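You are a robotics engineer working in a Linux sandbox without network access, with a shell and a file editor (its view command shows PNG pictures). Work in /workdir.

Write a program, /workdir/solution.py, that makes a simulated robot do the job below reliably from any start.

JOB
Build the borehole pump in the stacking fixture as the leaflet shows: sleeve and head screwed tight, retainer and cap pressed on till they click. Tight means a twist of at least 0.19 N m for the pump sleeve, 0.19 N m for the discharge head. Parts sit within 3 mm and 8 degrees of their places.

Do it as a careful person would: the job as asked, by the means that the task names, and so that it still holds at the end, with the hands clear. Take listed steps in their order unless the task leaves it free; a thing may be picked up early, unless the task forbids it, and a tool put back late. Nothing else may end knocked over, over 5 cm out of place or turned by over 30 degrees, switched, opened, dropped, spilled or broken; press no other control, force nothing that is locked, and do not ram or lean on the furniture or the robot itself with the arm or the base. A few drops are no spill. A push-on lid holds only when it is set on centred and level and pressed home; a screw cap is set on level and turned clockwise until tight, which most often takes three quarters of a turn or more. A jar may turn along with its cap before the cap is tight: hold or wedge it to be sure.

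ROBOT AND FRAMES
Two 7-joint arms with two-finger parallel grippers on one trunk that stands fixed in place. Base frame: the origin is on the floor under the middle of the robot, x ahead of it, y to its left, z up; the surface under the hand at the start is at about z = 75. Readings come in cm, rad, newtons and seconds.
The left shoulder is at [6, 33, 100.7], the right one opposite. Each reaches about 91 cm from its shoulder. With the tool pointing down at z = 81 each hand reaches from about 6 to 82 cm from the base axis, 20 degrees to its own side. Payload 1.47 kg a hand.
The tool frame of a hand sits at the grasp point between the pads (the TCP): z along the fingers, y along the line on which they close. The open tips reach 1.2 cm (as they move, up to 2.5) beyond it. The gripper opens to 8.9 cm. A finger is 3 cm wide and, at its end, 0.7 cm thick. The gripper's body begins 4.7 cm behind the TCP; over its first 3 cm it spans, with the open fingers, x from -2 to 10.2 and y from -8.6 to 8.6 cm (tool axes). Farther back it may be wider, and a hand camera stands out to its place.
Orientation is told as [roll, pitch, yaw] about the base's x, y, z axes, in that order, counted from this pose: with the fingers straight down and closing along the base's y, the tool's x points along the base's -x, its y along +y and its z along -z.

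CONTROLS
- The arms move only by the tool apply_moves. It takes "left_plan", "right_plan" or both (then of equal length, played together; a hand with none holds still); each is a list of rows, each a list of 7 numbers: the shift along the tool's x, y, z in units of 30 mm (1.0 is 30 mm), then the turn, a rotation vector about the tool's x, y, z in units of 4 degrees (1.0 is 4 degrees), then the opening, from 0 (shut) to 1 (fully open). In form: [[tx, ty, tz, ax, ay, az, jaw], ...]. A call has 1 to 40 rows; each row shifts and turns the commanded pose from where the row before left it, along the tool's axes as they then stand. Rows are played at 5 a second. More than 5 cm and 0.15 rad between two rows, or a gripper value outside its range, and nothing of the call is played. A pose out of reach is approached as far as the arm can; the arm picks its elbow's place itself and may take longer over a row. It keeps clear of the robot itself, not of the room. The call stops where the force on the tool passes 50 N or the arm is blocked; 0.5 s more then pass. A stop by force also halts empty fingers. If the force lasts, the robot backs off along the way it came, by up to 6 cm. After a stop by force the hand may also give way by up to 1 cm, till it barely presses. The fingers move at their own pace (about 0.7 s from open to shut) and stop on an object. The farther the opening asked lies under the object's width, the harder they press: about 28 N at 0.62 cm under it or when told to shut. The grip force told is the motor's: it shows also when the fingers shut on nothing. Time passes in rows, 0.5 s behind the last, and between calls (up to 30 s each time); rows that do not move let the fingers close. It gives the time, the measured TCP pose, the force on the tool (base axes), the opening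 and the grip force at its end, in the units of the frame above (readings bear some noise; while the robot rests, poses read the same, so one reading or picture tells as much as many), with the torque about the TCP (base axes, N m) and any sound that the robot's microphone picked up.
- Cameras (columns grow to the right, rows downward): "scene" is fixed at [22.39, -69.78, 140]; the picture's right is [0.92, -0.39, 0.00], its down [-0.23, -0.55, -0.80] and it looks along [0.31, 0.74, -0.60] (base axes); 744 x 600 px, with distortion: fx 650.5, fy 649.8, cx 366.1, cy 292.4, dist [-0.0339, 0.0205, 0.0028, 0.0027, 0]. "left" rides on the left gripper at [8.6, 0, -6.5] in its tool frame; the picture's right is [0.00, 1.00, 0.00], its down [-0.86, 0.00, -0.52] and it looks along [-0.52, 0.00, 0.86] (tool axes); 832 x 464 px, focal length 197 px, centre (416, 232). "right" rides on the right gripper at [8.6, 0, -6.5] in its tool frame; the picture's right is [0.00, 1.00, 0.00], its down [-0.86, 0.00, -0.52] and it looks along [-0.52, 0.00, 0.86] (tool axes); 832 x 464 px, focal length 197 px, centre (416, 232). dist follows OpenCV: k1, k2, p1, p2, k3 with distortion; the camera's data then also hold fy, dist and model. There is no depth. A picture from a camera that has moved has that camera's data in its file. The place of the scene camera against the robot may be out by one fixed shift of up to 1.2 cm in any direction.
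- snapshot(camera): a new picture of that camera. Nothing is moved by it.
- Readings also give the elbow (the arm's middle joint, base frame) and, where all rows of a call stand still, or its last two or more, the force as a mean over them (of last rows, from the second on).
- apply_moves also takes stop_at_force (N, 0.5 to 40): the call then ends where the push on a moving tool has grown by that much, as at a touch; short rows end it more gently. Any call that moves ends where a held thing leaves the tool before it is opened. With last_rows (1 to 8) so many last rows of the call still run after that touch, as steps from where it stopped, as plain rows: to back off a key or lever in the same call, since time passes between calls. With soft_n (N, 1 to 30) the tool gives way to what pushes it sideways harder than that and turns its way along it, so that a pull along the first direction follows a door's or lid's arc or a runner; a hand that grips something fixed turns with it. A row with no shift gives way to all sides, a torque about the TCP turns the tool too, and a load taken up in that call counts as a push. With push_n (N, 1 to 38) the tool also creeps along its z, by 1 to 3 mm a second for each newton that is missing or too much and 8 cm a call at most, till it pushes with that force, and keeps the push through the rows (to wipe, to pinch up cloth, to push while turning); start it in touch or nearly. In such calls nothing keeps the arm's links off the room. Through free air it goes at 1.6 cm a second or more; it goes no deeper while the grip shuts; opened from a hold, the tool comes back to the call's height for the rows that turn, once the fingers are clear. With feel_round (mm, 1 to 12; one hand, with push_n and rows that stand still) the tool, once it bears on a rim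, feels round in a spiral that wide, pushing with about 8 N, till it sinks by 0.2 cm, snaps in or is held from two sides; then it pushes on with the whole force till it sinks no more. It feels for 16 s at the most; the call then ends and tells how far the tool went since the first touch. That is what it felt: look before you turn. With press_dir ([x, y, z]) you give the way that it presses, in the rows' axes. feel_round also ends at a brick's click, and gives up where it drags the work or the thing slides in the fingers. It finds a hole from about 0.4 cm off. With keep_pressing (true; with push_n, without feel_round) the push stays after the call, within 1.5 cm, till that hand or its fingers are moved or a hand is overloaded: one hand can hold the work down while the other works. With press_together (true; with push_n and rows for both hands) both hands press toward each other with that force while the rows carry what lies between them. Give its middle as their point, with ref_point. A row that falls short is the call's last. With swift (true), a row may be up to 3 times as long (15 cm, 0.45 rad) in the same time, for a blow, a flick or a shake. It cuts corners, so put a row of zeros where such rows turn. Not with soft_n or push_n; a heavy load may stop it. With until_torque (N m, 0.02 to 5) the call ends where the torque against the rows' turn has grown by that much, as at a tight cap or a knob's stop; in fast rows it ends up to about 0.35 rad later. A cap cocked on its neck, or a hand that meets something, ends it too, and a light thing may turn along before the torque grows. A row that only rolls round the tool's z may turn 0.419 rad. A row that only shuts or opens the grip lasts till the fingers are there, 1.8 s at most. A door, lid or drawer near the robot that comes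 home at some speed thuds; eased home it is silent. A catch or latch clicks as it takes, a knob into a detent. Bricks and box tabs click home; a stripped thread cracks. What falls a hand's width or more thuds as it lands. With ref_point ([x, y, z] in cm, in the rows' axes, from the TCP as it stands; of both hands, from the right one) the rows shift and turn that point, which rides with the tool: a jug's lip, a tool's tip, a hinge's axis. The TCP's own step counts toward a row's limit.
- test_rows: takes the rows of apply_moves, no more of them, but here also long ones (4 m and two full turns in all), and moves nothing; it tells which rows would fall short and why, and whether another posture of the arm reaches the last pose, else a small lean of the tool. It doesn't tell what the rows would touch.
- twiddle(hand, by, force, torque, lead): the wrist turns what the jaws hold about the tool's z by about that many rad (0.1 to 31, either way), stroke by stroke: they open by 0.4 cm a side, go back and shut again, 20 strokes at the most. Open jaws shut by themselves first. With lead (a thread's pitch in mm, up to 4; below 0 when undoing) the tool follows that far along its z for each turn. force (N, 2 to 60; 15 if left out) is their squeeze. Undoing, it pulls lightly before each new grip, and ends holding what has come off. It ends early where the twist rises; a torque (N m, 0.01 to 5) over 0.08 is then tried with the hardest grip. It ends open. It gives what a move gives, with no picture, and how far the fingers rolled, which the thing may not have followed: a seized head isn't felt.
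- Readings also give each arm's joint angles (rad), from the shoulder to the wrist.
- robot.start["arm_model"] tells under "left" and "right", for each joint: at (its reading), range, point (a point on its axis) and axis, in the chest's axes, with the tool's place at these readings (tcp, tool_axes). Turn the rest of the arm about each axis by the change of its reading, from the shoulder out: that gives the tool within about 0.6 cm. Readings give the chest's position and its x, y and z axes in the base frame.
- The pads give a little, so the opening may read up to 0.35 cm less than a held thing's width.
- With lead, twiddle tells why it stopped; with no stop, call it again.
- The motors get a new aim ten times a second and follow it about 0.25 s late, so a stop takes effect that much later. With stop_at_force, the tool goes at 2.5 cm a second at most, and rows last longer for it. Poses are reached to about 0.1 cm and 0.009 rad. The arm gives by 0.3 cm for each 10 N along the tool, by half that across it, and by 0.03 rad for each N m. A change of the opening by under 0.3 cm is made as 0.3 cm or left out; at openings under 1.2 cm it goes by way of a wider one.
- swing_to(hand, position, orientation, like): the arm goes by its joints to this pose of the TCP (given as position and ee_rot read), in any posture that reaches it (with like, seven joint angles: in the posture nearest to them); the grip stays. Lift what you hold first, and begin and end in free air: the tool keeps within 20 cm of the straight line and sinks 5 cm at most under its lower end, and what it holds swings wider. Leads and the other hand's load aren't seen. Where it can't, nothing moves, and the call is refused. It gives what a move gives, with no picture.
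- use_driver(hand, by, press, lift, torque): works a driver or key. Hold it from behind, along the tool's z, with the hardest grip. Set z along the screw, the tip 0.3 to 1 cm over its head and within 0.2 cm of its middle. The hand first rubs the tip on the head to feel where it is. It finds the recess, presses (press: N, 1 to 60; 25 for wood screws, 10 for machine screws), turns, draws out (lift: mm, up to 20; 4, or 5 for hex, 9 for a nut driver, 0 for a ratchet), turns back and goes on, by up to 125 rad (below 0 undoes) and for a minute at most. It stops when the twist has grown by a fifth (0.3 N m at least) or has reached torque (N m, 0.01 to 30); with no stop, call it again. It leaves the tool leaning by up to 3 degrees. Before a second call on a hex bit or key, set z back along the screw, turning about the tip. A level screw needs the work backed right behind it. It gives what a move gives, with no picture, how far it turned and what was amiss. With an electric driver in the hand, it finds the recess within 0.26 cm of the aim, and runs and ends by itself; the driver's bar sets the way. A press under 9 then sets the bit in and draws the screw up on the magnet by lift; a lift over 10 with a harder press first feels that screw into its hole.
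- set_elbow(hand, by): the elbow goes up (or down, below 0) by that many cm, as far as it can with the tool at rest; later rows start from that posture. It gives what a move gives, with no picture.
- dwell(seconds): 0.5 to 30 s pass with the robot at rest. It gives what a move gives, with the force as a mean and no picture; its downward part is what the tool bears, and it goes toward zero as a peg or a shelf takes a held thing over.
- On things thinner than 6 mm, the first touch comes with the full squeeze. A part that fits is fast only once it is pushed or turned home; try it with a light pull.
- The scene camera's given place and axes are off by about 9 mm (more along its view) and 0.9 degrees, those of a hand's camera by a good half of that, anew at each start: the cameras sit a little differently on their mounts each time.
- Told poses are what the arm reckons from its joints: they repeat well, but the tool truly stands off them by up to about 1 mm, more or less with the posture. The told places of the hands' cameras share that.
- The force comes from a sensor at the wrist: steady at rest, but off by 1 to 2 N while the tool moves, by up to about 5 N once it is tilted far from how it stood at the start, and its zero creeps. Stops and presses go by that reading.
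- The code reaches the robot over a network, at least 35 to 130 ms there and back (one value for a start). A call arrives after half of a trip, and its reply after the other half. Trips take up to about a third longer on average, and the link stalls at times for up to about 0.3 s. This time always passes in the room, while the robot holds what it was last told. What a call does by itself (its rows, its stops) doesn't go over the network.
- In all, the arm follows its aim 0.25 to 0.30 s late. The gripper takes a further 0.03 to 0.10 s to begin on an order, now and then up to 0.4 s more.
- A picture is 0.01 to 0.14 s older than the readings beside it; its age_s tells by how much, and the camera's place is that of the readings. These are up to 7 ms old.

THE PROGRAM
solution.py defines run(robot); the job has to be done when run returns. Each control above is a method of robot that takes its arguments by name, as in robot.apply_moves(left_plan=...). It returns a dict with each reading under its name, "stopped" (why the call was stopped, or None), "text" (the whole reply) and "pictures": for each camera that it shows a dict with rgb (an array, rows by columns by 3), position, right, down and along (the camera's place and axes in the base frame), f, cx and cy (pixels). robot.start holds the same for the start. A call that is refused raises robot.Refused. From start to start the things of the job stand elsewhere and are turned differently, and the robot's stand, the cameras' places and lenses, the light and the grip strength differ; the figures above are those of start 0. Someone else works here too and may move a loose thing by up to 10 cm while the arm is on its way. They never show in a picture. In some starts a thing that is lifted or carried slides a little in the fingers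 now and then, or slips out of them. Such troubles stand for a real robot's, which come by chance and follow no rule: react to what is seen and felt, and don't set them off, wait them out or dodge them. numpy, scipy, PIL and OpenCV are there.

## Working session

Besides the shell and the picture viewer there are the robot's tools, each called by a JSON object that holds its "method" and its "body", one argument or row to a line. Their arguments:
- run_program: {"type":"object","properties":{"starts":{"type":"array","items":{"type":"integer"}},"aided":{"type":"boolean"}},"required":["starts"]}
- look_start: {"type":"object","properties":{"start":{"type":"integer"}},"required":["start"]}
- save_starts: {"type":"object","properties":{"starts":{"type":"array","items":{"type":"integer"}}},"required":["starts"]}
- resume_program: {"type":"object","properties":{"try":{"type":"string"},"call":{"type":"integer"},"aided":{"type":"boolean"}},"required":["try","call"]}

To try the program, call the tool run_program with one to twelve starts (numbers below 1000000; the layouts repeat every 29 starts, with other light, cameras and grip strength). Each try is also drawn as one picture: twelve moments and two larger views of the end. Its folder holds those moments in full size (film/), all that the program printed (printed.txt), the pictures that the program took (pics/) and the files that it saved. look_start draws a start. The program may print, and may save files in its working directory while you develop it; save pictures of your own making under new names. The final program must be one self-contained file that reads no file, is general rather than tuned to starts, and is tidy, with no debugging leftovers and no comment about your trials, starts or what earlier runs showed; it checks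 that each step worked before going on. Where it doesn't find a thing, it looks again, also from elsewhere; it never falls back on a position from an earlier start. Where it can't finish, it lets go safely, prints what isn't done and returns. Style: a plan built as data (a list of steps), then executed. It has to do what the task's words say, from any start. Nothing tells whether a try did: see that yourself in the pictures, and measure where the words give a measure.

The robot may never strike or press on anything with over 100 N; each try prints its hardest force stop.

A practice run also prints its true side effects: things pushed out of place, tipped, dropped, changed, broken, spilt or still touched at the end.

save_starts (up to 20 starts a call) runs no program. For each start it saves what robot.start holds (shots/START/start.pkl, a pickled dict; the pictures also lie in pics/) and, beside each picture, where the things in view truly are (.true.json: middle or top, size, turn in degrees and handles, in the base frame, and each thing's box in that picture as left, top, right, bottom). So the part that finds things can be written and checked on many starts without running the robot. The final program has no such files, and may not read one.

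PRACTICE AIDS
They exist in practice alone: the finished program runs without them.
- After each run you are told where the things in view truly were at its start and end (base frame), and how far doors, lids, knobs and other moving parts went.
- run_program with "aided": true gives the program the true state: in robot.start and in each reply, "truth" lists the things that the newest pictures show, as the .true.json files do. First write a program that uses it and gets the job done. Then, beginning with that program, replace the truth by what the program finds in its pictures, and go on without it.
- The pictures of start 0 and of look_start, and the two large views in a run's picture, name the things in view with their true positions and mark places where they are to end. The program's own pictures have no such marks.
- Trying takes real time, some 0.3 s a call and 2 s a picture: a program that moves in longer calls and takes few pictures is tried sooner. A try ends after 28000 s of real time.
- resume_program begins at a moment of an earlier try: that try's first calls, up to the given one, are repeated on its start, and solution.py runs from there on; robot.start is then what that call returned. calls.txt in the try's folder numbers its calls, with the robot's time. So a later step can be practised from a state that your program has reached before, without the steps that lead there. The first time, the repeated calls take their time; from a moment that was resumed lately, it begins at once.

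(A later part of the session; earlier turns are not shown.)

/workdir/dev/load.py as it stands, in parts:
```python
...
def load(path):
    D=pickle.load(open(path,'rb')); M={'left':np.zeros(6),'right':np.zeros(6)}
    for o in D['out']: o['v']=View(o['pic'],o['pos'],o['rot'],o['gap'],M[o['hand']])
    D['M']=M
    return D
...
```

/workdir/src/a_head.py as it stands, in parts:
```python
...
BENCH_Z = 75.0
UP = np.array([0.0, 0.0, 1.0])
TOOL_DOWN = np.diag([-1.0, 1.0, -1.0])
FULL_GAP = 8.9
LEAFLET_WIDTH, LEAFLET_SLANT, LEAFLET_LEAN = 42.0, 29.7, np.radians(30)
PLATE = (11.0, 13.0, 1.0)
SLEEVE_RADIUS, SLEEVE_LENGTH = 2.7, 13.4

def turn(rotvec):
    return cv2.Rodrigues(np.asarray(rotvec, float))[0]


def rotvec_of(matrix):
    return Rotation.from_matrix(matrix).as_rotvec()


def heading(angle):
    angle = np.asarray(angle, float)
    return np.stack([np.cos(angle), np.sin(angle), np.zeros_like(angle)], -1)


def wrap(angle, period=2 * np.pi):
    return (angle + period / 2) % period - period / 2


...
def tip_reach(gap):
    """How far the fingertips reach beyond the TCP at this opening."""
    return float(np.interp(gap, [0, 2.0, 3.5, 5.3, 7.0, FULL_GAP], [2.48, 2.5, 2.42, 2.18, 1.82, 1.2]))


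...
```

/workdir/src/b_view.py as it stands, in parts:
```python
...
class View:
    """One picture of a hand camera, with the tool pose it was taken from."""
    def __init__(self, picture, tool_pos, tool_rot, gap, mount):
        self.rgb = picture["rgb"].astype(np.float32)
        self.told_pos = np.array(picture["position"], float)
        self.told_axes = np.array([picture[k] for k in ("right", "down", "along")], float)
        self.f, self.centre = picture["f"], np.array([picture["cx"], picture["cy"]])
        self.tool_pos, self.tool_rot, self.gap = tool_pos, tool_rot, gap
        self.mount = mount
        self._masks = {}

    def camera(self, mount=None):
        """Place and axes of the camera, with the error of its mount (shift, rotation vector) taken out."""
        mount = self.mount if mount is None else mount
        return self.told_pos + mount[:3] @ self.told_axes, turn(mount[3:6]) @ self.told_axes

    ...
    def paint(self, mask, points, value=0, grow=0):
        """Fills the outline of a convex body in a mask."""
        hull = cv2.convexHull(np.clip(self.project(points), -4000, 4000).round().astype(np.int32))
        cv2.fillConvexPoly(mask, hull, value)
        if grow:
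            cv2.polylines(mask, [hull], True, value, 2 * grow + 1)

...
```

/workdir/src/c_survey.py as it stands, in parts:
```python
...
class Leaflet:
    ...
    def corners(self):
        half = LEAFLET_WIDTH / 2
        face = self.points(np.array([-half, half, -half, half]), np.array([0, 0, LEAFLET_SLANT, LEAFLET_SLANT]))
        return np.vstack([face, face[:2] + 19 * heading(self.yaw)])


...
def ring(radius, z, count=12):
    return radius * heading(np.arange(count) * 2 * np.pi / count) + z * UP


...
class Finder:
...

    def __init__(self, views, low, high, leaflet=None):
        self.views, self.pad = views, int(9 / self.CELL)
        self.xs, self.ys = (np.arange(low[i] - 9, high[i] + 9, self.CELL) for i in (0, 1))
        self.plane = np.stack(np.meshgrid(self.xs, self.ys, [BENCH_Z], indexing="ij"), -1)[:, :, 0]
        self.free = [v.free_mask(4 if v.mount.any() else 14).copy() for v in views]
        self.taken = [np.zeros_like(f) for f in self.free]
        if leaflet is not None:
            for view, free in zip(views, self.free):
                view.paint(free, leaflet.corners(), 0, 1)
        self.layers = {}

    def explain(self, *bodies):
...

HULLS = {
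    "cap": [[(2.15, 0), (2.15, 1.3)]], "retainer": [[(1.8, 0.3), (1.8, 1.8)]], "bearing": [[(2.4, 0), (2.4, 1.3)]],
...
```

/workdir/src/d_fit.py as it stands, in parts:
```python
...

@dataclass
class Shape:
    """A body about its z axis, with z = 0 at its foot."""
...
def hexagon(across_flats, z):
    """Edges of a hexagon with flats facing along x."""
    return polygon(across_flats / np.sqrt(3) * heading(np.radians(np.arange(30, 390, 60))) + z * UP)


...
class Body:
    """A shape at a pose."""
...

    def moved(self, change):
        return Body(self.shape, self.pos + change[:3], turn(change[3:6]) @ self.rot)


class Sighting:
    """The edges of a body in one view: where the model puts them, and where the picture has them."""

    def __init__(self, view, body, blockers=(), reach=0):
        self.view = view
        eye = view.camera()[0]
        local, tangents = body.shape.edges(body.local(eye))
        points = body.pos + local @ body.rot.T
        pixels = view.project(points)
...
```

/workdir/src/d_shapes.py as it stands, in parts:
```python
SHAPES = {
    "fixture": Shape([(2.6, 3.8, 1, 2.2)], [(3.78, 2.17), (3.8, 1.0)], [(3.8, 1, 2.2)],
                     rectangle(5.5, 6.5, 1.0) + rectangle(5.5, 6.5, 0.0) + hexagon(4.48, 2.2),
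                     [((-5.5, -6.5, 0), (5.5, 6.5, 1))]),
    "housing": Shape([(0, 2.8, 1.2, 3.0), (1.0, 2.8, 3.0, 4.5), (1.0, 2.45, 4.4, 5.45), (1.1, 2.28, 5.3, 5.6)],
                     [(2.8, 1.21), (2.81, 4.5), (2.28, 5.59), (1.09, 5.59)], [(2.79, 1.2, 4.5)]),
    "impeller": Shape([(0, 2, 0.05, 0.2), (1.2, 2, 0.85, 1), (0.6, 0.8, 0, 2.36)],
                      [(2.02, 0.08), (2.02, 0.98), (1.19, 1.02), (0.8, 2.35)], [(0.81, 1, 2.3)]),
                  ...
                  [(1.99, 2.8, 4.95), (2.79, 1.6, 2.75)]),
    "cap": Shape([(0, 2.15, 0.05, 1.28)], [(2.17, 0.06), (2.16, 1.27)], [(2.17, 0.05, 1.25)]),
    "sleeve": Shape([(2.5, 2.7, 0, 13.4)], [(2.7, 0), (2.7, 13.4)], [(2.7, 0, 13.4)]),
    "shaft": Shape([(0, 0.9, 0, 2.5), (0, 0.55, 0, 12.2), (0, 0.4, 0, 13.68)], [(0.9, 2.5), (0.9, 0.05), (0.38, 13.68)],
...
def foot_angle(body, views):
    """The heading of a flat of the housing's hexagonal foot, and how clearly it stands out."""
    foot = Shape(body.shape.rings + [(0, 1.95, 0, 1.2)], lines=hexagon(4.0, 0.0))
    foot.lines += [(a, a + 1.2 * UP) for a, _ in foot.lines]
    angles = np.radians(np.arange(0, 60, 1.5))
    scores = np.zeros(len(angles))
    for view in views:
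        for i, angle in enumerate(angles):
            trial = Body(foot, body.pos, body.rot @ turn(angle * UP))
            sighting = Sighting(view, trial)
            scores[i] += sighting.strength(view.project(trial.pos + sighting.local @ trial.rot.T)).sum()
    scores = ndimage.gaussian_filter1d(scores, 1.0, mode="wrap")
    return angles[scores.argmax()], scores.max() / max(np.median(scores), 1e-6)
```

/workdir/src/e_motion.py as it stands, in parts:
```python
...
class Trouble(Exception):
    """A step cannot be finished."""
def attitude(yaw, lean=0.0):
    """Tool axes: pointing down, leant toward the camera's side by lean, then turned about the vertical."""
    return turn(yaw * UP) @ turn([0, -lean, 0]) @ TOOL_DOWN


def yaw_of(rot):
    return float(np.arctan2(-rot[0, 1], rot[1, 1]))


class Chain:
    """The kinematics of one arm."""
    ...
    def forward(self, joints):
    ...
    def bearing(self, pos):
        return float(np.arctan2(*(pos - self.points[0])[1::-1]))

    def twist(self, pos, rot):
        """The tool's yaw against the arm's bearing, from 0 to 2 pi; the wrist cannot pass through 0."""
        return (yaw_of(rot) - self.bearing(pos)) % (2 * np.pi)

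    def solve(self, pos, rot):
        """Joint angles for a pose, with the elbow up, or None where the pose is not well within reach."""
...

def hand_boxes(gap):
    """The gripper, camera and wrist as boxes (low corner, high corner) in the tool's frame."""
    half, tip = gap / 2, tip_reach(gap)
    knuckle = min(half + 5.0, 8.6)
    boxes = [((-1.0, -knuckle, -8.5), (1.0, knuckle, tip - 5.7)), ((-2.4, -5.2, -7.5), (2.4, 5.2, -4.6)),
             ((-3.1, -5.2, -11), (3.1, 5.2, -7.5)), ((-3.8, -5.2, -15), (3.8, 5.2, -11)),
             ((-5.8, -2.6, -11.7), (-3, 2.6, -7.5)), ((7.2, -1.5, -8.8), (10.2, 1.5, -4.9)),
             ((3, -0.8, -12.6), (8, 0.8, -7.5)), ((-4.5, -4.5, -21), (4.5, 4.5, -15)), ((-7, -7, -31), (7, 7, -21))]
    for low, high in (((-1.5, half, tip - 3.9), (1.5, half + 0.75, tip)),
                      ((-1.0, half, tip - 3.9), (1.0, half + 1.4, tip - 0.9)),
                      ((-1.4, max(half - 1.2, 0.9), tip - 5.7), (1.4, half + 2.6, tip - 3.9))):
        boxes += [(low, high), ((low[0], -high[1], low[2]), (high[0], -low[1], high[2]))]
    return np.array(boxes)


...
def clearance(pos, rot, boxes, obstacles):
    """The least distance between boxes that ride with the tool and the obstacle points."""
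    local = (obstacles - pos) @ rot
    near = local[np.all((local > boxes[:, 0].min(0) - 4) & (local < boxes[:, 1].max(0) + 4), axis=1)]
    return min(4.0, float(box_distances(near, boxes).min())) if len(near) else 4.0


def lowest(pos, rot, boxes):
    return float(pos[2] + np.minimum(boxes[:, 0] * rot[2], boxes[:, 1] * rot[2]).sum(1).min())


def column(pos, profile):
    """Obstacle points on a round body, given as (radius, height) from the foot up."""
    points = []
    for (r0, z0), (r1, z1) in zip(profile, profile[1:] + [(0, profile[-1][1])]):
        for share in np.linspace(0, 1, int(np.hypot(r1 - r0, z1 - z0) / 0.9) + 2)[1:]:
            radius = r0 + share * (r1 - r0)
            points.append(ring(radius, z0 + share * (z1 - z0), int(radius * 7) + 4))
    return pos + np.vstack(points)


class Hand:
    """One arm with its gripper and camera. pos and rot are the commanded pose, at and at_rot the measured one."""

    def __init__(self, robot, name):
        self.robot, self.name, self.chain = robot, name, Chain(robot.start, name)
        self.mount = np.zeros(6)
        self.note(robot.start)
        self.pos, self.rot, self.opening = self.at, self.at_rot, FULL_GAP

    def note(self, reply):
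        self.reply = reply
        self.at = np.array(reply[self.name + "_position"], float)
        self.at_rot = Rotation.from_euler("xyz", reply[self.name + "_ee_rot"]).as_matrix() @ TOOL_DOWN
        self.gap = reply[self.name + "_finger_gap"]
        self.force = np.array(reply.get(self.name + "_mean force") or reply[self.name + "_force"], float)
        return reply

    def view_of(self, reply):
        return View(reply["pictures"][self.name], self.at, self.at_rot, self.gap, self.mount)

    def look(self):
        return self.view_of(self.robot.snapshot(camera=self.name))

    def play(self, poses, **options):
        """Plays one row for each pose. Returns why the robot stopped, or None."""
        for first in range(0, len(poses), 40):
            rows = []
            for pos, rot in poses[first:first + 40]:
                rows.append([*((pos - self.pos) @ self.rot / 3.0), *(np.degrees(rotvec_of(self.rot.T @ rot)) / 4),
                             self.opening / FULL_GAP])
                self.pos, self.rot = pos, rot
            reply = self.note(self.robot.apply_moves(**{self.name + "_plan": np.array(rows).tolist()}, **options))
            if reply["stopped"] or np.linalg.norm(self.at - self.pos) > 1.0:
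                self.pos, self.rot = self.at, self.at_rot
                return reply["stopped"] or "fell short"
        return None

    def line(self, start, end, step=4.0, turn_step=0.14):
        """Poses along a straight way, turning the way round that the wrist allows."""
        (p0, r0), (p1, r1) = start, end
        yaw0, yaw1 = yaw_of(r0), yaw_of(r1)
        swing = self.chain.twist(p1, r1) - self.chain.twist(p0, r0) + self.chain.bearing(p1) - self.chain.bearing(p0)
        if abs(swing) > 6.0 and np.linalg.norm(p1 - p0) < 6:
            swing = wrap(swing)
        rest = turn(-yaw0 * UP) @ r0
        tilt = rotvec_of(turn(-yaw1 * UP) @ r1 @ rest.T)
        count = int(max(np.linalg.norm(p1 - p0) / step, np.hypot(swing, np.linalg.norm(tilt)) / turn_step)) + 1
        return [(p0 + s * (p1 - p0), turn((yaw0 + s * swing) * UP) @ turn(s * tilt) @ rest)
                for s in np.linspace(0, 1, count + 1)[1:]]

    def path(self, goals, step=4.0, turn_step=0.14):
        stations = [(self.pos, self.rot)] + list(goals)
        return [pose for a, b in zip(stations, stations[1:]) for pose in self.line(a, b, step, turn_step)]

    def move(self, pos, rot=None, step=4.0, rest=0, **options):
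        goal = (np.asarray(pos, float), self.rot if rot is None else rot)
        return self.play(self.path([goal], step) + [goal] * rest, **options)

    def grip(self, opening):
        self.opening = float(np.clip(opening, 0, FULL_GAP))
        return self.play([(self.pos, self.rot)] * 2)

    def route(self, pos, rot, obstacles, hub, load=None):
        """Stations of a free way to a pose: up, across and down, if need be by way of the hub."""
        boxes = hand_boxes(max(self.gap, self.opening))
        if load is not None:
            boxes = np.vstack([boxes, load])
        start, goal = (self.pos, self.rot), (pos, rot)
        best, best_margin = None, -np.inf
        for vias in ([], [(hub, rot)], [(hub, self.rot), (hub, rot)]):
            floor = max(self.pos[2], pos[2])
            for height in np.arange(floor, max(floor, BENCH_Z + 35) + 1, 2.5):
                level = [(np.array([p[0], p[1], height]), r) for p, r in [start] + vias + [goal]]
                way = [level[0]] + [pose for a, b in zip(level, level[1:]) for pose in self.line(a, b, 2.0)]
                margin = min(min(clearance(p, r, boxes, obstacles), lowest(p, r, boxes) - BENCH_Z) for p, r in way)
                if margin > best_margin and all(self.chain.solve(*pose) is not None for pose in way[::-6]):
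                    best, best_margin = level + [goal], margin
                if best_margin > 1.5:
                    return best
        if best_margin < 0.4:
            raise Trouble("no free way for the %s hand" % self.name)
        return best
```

```bash
cd /workdir && python3 - <<'E'
import re
p='src/a_head.py'; s=open(p).read()
s=s.replace("PLATE = (11.0, 13.0, 1.0)\n","")
open(p,'w').write(s)

p='src/c_survey.py'; s=open(p).read()
i=s.index('HULLS = {')
s=s[:i].rstrip('\n')+'\n'
s=s.replace("def __init__(self, views, low, high, leaflet=None):","def __init__(self, views, low, high, screens=()):")
s=s.replace("""        if leaflet is not None:
            for view, free in zip(views, self.free):
                view.paint(free, leaflet.corners(), 0, 1)
""","""        for view, free in zip(views, self.free):
            for screen in list(screens) + view.screens:
                view.paint(free, screen, 0, 1)
""")
open(p,'w').write(s)

p='src/b_view.py'; s=open(p).read()
s=s.replace("""        self.mount = mount
""","""        self.mount = mount
        self.screens = []    # convex bodies that stood in the way when it was taken
""")
s=s.replace('''        """Fills the outline of a convex body in a mask."""
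''','''        """Fills the outline of a convex body in a mask."""
        pos, axes = self.camera()
        if ((points - pos) @ axes[2]).max() < 1:
            return
''')
open(p,'w').write(s)

p='src/d_fit.py'; s=open(p).read()
s=s.replace('''    def moved(self, change):''','''    def world(self, points):
        return self.pos + np.asarray(points, float) @ self.rot.T

    def moved(self, change):''')
open(p,'w').write(s)

p='src/e_motion.py'; s=open(p).read()
s=s.replace('''def hand_boxes(gap):
    """The gripper, camera and wrist as boxes (low corner, high corner) in the tool's frame."""
    half, tip = gap / 2, tip_reach(gap)
    knuckle = min(half + 5.0, 8.6)
    boxes = [((-1.0, -knuckle, -8.5), (1.0, knuckle, tip - 5.7)), ((-2.4, -5.2, -7.5), (2.4, 5.2, -4.6)),
             ((-3.1, -5.2, -11), (3.1, 5.2, -7.5)), ((-3.8, -5.2, -15), (3.8, 5.2, -11)),
             ((-5.8, -2.6, -11.7), (-3, 2.6, -7.5)), ((7.2, -1.5, -8.8), (10.2, 1.5, -4.9)),
             ((3, -0.8, -12.6), (8, 0.8, -7.5)), ((-4.5, -4.5, -21), (4.5, 4.5, -15)), ((-7, -7, -31), (7, 7, -21))]
    for low, high in (((-1.5, half, tip - 3.9), (1.5, half + 0.75, tip)),
                      ((-1.0, half, tip - 3.9), (1.0, half + 1.4, tip - 0.9)),
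                      ((-1.4, max(half - 1.2, 0.9), tip - 5.7), (1.4, half + 2.6, tip - 3.9))):
''','''HAND_BODY = np.array([((-2.4, -5.2, -7.5), (2.4, 5.2, -4.65)), ((-3.1, -5.2, -11), (3.1, 5.2, -7.5)),
                      ((-3.8, -5.2, -15), (3.8, 5.2, -11)), ((-5.8, -2.6, -11.7), (-3, 2.6, -7.5)),
                      ((7.2, -1.5, -8.8), (10.2, 1.5, -4.9)), ((3, -0.8, -12.6), (8, 0.8, -7.5)),
                      ((-4.5, -4.5, -21), (4.5, 4.5, -15)), ((-7, -7, -31), (7, 7, -21))])


def hand_boxes(gap):
    """The fingers, gripper, camera and wrist as boxes (low corner, high corner) in the tool's frame."""
    half, tip = gap / 2, tip_reach(gap)
    boxes = list(HAND_BODY)
    for low, high in (((-1.5, half, tip - 3.9), (1.5, half + 0.75, tip)),
                      ((-1.0, half, tip - 3.9), (1.0, half + 1.4, tip - 0.9)),
                      ((-1.4, max(half - 1.2, 0.9), tip - 5.7), (1.4, half + 2.6, tip - 3.9)),
                      ((-1.0, 0.9, -8.5), (1.0, min(half + 5.0, 8.6), tip - 5.7))):
''')
s=s[:s.index('class Hand:')]
s+='''class Hand:
    """One arm with its gripper and camera. pos and rot are the commanded pose, at and at_rot the measured one."""

    def __init__(self, robot, name):
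        self.robot, self.name, self.chain = robot, name, Chain(robot.start, name)
        self.mount = np.zeros(6)
        self.load = None    # the part in the fingers, with its pose in the tool's frame
        self.note(robot.start)
        self.pos, self.rot, self.opening = self.at, self.at_rot, FULL_GAP

    def note(self, reply):
        self.reply = reply
        self.at = np.array(reply[self.name + "_position"], float)
        self.at_rot = Rotation.from_euler("xyz", reply[self.name + "_ee_rot"]).as_matrix() @ TOOL_DOWN
        self.gap, self.joints = reply[self.name + "_finger_gap"], np.array(reply[self.name + "_joint angles"])
        self.force = np.array(reply.get(self.name + "_mean force") or reply[self.name + "_force"], float)
        return reply

    def rest_here(self):
        self.pos, self.rot = self.at, self.at_rot

    def view_of(self, reply):
        return View(reply["pictures"][self.name], self.at, self.at_rot, self.gap, self.mount)

    def held(self):
        """The part in the fingers, where it now is."""
        return Part(self.load.kind, self.at + self.at_rot @ self.load.pos, self.at_rot @ self.load.rot)

    def hold(self, part):
        self.load = Part(part.kind, (part.pos - self.at) @ self.at_rot, self.at_rot.T @ part.rot)

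    def boxes(self):
        boxes = hand_boxes(max(self.gap, self.opening))
        return boxes if self.load is None else np.vstack([boxes, self.load.boxes()])

    def play(self, poses, **options):
        """Plays one row for each pose. Returns why the robot stopped, or None."""
        for first in range(0, len(poses), 40):
            rows = []
            for pos, rot in poses[first:first + 40]:
                rows.append([*((pos - self.pos) @ self.rot / 3.0), *(np.degrees(rotvec_of(self.rot.T @ rot)) / 4),
                             self.opening / FULL_GAP])
                self.pos, self.rot = pos, rot
            reply = self.note(self.robot.apply_moves(**{self.name + "_plan": np.array(rows).tolist()}, **options))
            if reply["stopped"] or np.linalg.norm(self.at - self.pos) > 1.0:
                self.rest_here()
                return reply["stopped"] or "fell short"
        return None

    def line(self, start, end, step=4.0):
        """Poses along a straight way, turning the way round that the wrist allows."""
        (p0, r0), (p1, r1) = start, end
        yaw0, yaw1 = yaw_of(r0), yaw_of(r1)
        swing = self.chain.twist(p1, r1) - self.chain.twist(p0, r0) + self.chain.bearing(p1) - self.chain.bearing(p0)
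        if abs(swing) > 6.0 and np.linalg.norm(p1 - p0) < 6:
            swing = wrap(swing)
        rest = turn(-yaw0 * UP) @ r0
        tilt = rotvec_of(turn(-yaw1 * UP) @ r1 @ rest.T)
        count = int(max(np.linalg.norm(p1 - p0) / step, np.hypot(swing, np.linalg.norm(tilt)) / 0.14)) + 1
        return [(p0 + s * (p1 - p0), turn((yaw0 + s * swing) * UP) @ turn(s * tilt) @ rest)
                for s in np.linspace(0, 1, count + 1)[1:]]

    def path(self, goals, step=4.0):
        stations = [(self.pos, self.rot)] + list(goals)
        return [pose for a, b in zip(stations, stations[1:]) for pose in self.line(a, b, step)]

    def move(self, pos, rot=None, step=4.0, rest=0, **options):
        goal = (np.asarray(pos, float), self.rot if rot is None else rot)
        return self.play(self.path([goal], step) + [goal] * rest, **options)

    def grip(self, opening):
        self.opening = float(np.clip(opening, 0, FULL_GAP))
        return self.play([(self.pos, self.rot)] * 2)

    def unwind(self):
        """Rolls the wrist away from the end of its range."""
        way = -self.chain.side * np.sign(self.joints[6])
        self.play([(self.pos, turn(way * angle * UP) @ self.rot) for angle in (0.3, 0.6, 0.9)])

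    def raise_elbow(self):
        """Brings the arm back to its plain posture, if it has strayed from it."""
        joints = self.chain.solve(self.pos, self.rot)
        if joints is None or abs(self.joints[2] - joints[2]) < 0.5:
            return
        try:
            self.note(self.robot.swing_to(hand=self.name, position=self.pos.tolist(), like=joints.tolist(),
                                          orientation=Rotation.from_matrix(self.rot @ TOOL_DOWN).as_euler("xyz").tolist()))
        except self.robot.Refused:
            return
        self.rest_here()

    def reaches(self, pos, rot, obstacles):
        """Whether the arm reaches a pose with its wrist at ease and its forearm clear."""
        joints = self.chain.solve(pos, rot) if abs(self.chain.twist(pos, rot) - np.pi) < 2.5 else None
        if joints is None:
            return False
        elbow, wrist = self.chain.forward(joints)[2][[3, 5]]
        shares = np.clip((obstacles - elbow) @ (wrist - elbow) / np.sum((wrist - elbow) ** 2), 0, 1)
        return np.linalg.norm(obstacles - elbow - np.outer(shares, wrist - elbow), axis=1).min() > 8.0

    def route(self, pos, rot, obstacles, hub):
        """Stations of a free way to a pose: up, across and down, if need be by way of the hub."""
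        boxes, start, goal = self.boxes(), (self.pos, self.rot), (pos, rot)
        best, best_margin = None, -np.inf
        floor = max(self.pos[2], pos[2])
        for vias in ([], [(hub, rot)], [(hub, self.rot)], [(hub, self.rot), (hub, rot)]):
            for height in np.arange(floor, max(floor, BENCH_Z + 37) + 1, 2.5):
                level = [(np.array([p[0], p[1], height]), r) for p, r in [start] + vias + [goal]]
                way = [level[0]] + [pose for a, b in zip(level, level[1:]) for pose in self.line(a, b, 2.0)]
                margin = min(min(clearance(p, r, boxes, obstacles), lowest(p, r, boxes) - BENCH_Z - 5) for p, r in way)
                if margin > best_margin and all(self.chain.solve(*pose) is not None for pose in way[-1:0:-5]):
                    best, best_margin = level + [goal], margin
                if best_margin > 1.5:
                    return best
        if best_margin < 0.4:
            raise Trouble("no free way for the %s hand" % self.name)
        return best
'''
i=s.index('def column(pos, profile):'); j=s.index('class Hand:')
s=s[:i]+s[j:]
open(p,'w').write(s)

p='src/d_shapes.py'; s=open(p).read()
s=s.replace('''"sleeve": Shape([(2.5, 2.7, 0, 13.4)], [(2.7, 0), (2.7, 13.4)], [(2.7, 0, 13.4)]),''','''"sleeve": Shape([(2.5, 2.7, 0, 13.4)], [(2.7, 0), (2.7, 13.4), (2.5, 13.4)], [(2.7, 0, 13.4)]),''')
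open(p,'w').write(s)
E
cat > src/d_parts.py <<'E'


# ---------------------------------------------------------------- the parts

@dataclass(frozen=True)
class Kind:
    """A kind of part: how it is held, and its outline as convex pieces of (radius, height) from the foot up."""
    width: float    # between the pads
    low: float      # height over its foot at which the fingertips end
    pieces: tuple

    @cached_property
    def height(self):
        return max(z for piece in self.pieces for _, z in piece)

    @cached_property
    def radius(self):
        return max(r for piece in self.pieces for r, _ in piece)

    @cached_property
    def surface(self):
        points = []
        for piece in self.pieces:
            outline = [(0, piece[0][1]), *piece, (0, piece[-1][1])]
            for (r0, z0), (r1, z1) in zip(outline, outline[1:]):
                for share in np.linspace(0, 1, int(np.hypot(r1 - r0, z1 - z0) / 0.9) + 2)[1:]:
                    radius = r0 + share * (r1 - r0)
                    points.append(ring(radius, z0 + share * (z1 - z0), int(radius * 7) + 4))
        return np.vstack(points)


KINDS = {
    "housing": Kind(5.55, 2.0, ([(2.3, 0), (2.8, 1.2), (2.8, 4.5), (2.4, 5.6)],)),
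    "shaft": Kind(1.05, 9.6, ([(0.9, 0), (0.9, 2.5)], [(0.6, 2.5), (0.6, 12.2), (0.4, 13.8)])),
    "impeller": Kind(1.56, 1.2, ([(2.0, 0), (2.0, 1.0)], [(0.8, 1.0), (0.8, 2.4)])),
    "diffuser": Kind(4.8, 0.45, ([(2.4, 0), (2.4, 2.4)],)),
    "bearing": Kind(4.71, 0.25, ([(2.4, 0), (2.4, 1.2), (0.9, 1.6)],)),
    "sleeve": Kind(5.35, 8.5, ([(SLEEVE_RADIUS, 0), (SLEEVE_RADIUS, SLEEVE_LENGTH)],)),
    "head": Kind(3.96, 3.05, ([(2.45, 0), (2.8, 1.55), (2.8, 2.8)], [(2.0, 2.8), (2.0, 5.0)])),
    "poppet": Kind(1.2, 2.7, ([(1.1, 0), (1.4, 0.55), (1.4, 0.95)], [(0.6, 0.95), (0.6, 3.7)])),
    "retainer": Kind(3.55, 0.85, ([(1.4, 0), (1.8, 0.6), (1.8, 1.8)],)),
    "cap": Kind(4.23, 0.3, ([(2.15, 0), (2.15, 1.3)],)),
    "block": Kind(0, 0, ([(4.2, 0), (4.2, 0.6)], [(1.9, 0.6), (1.9, 2.4)])),
}
SHAFT_IN_BLOCK = 0.6


@dataclass(eq=False)
class Part:
    """A part at a pose: the middle of its foot and its axes."""
    kind: str
    pos: np.ndarray
    rot: np.ndarray = field(default_factory=lambda: np.eye(3))

    @classmethod
    def lying(cls, kind, spot, yaw):
        """A part on its side, with its middle over a spot of the bench."""
        size = KINDS[kind]
        return cls(kind, spot + size.radius * UP - size.height / 2 * heading(yaw),
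                   turn(yaw * UP) @ turn([0, np.pi / 2, 0]))

    @property
    def shape(self):
        return SHAPES[self.kind]

    @property
    def upright(self):
        return self.rot[2, 2] > 0.9

    @property
    def middle(self):
        return self.world(KINDS[self.kind].height / 2 * UP)

    def local(self, points):
        return (points - self.pos) @ self.rot

    def world(self, points):
        return self.pos + np.asarray(points, float) @ self.rot.T

    def moved(self, change):
        return Part(self.kind, self.pos + change[:3], turn(change[3:6]) @ self.rot)

    def reversed(self):
        return Part(self.kind, self.world(KINDS[self.kind].height * UP), self.rot @ turn([0, np.pi, 0]))

    def surface(self):
        return self.world(KINDS[self.kind].surface)

    def hulls(self):
        return [self.world(np.vstack([ring(r, z) for r, z in piece])) for piece in KINDS[self.kind].pieces]

    def boxes(self):
        size = KINDS[self.kind]
        heights = np.linspace(0, size.height, int(size.height / 2) + 2)
        slices = [self.world(np.vstack([ring(size.radius, a), ring(size.radius, b)]))
                  for a, b in zip(heights, heights[1:])]
        return np.array([(points.min(0), points.max(0)) for points in slices])

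    def grasp(self, spin, lean):
        """The tool's pose that holds this part, leant against the part's axis and spun about it."""
        size, rot = KINDS[self.kind], attitude(spin, lean)
        if self.upright:
            along, depth = -np.sign(rot[2, 0]) * min(0.5, abs(lean)), 0.0
        else:
            along, depth = 0.0, min(1.8, size.radius - 0.9)
        height = size.low + (1.5 - abs(along)) * abs(np.sin(lean)) + depth * np.cos(lean)
        return self.world(height * UP - rot @ [along, 0, tip_reach(size.width) - depth]), self.rot @ rot
E
python3 - <<'E'
p='/workdir/src/d_fit.py'; s=open(p).read()
i=s.index('@dataclass\nclass Body:'); j=s.index('class Sighting:')
s=s[:i]+s[j:]
open(p,'w').write(s)
p='/workdir/src/d_shapes.py'; s=open(p).read()
s=s.replace('''    foot = Shape(body.shape.rings + [(0, 1.95, 0, 1.2)], lines=hexagon(4.0, 0.0))
    foot.lines += [(a, a + 1.2 * UP) for a, _ in foot.lines]
''','')
s=s.replace("trial = Body(foot, body.pos, body.rot @ turn(angle * UP))",'trial = Part("housing foot", body.pos, body.rot @ turn(angle * UP))')
s=s.replace('''    "impeller": Shape(''','''    "housing foot": Shape([(0, 1.95, 0, 1.2), (0, 2.8, 1.2, 4.5)],
                          lines=hexagon(4.0, 0.0) + [(a, a + 1.2 * UP) for a, _ in hexagon(4.0, 0.0)]),
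    "impeller": Shape(''',1)
s=s.replace('''    "cap": Shape(''','''    "block": Shape([(0.95, 1.9, 0, 2.4), (0, 3.0, 0, 0.6)]),
    "cap": Shape(''',1)
open(p,'w').write(s)
E
mv src/d_parts.py src/e_parts.py; mv src/e_motion.py src/f_motion.py; ls src
```

```text
a_head.py
b_view.py
c_survey.py
d_fit.py
d_shapes.py
e_parts.py
f_motion.py
```

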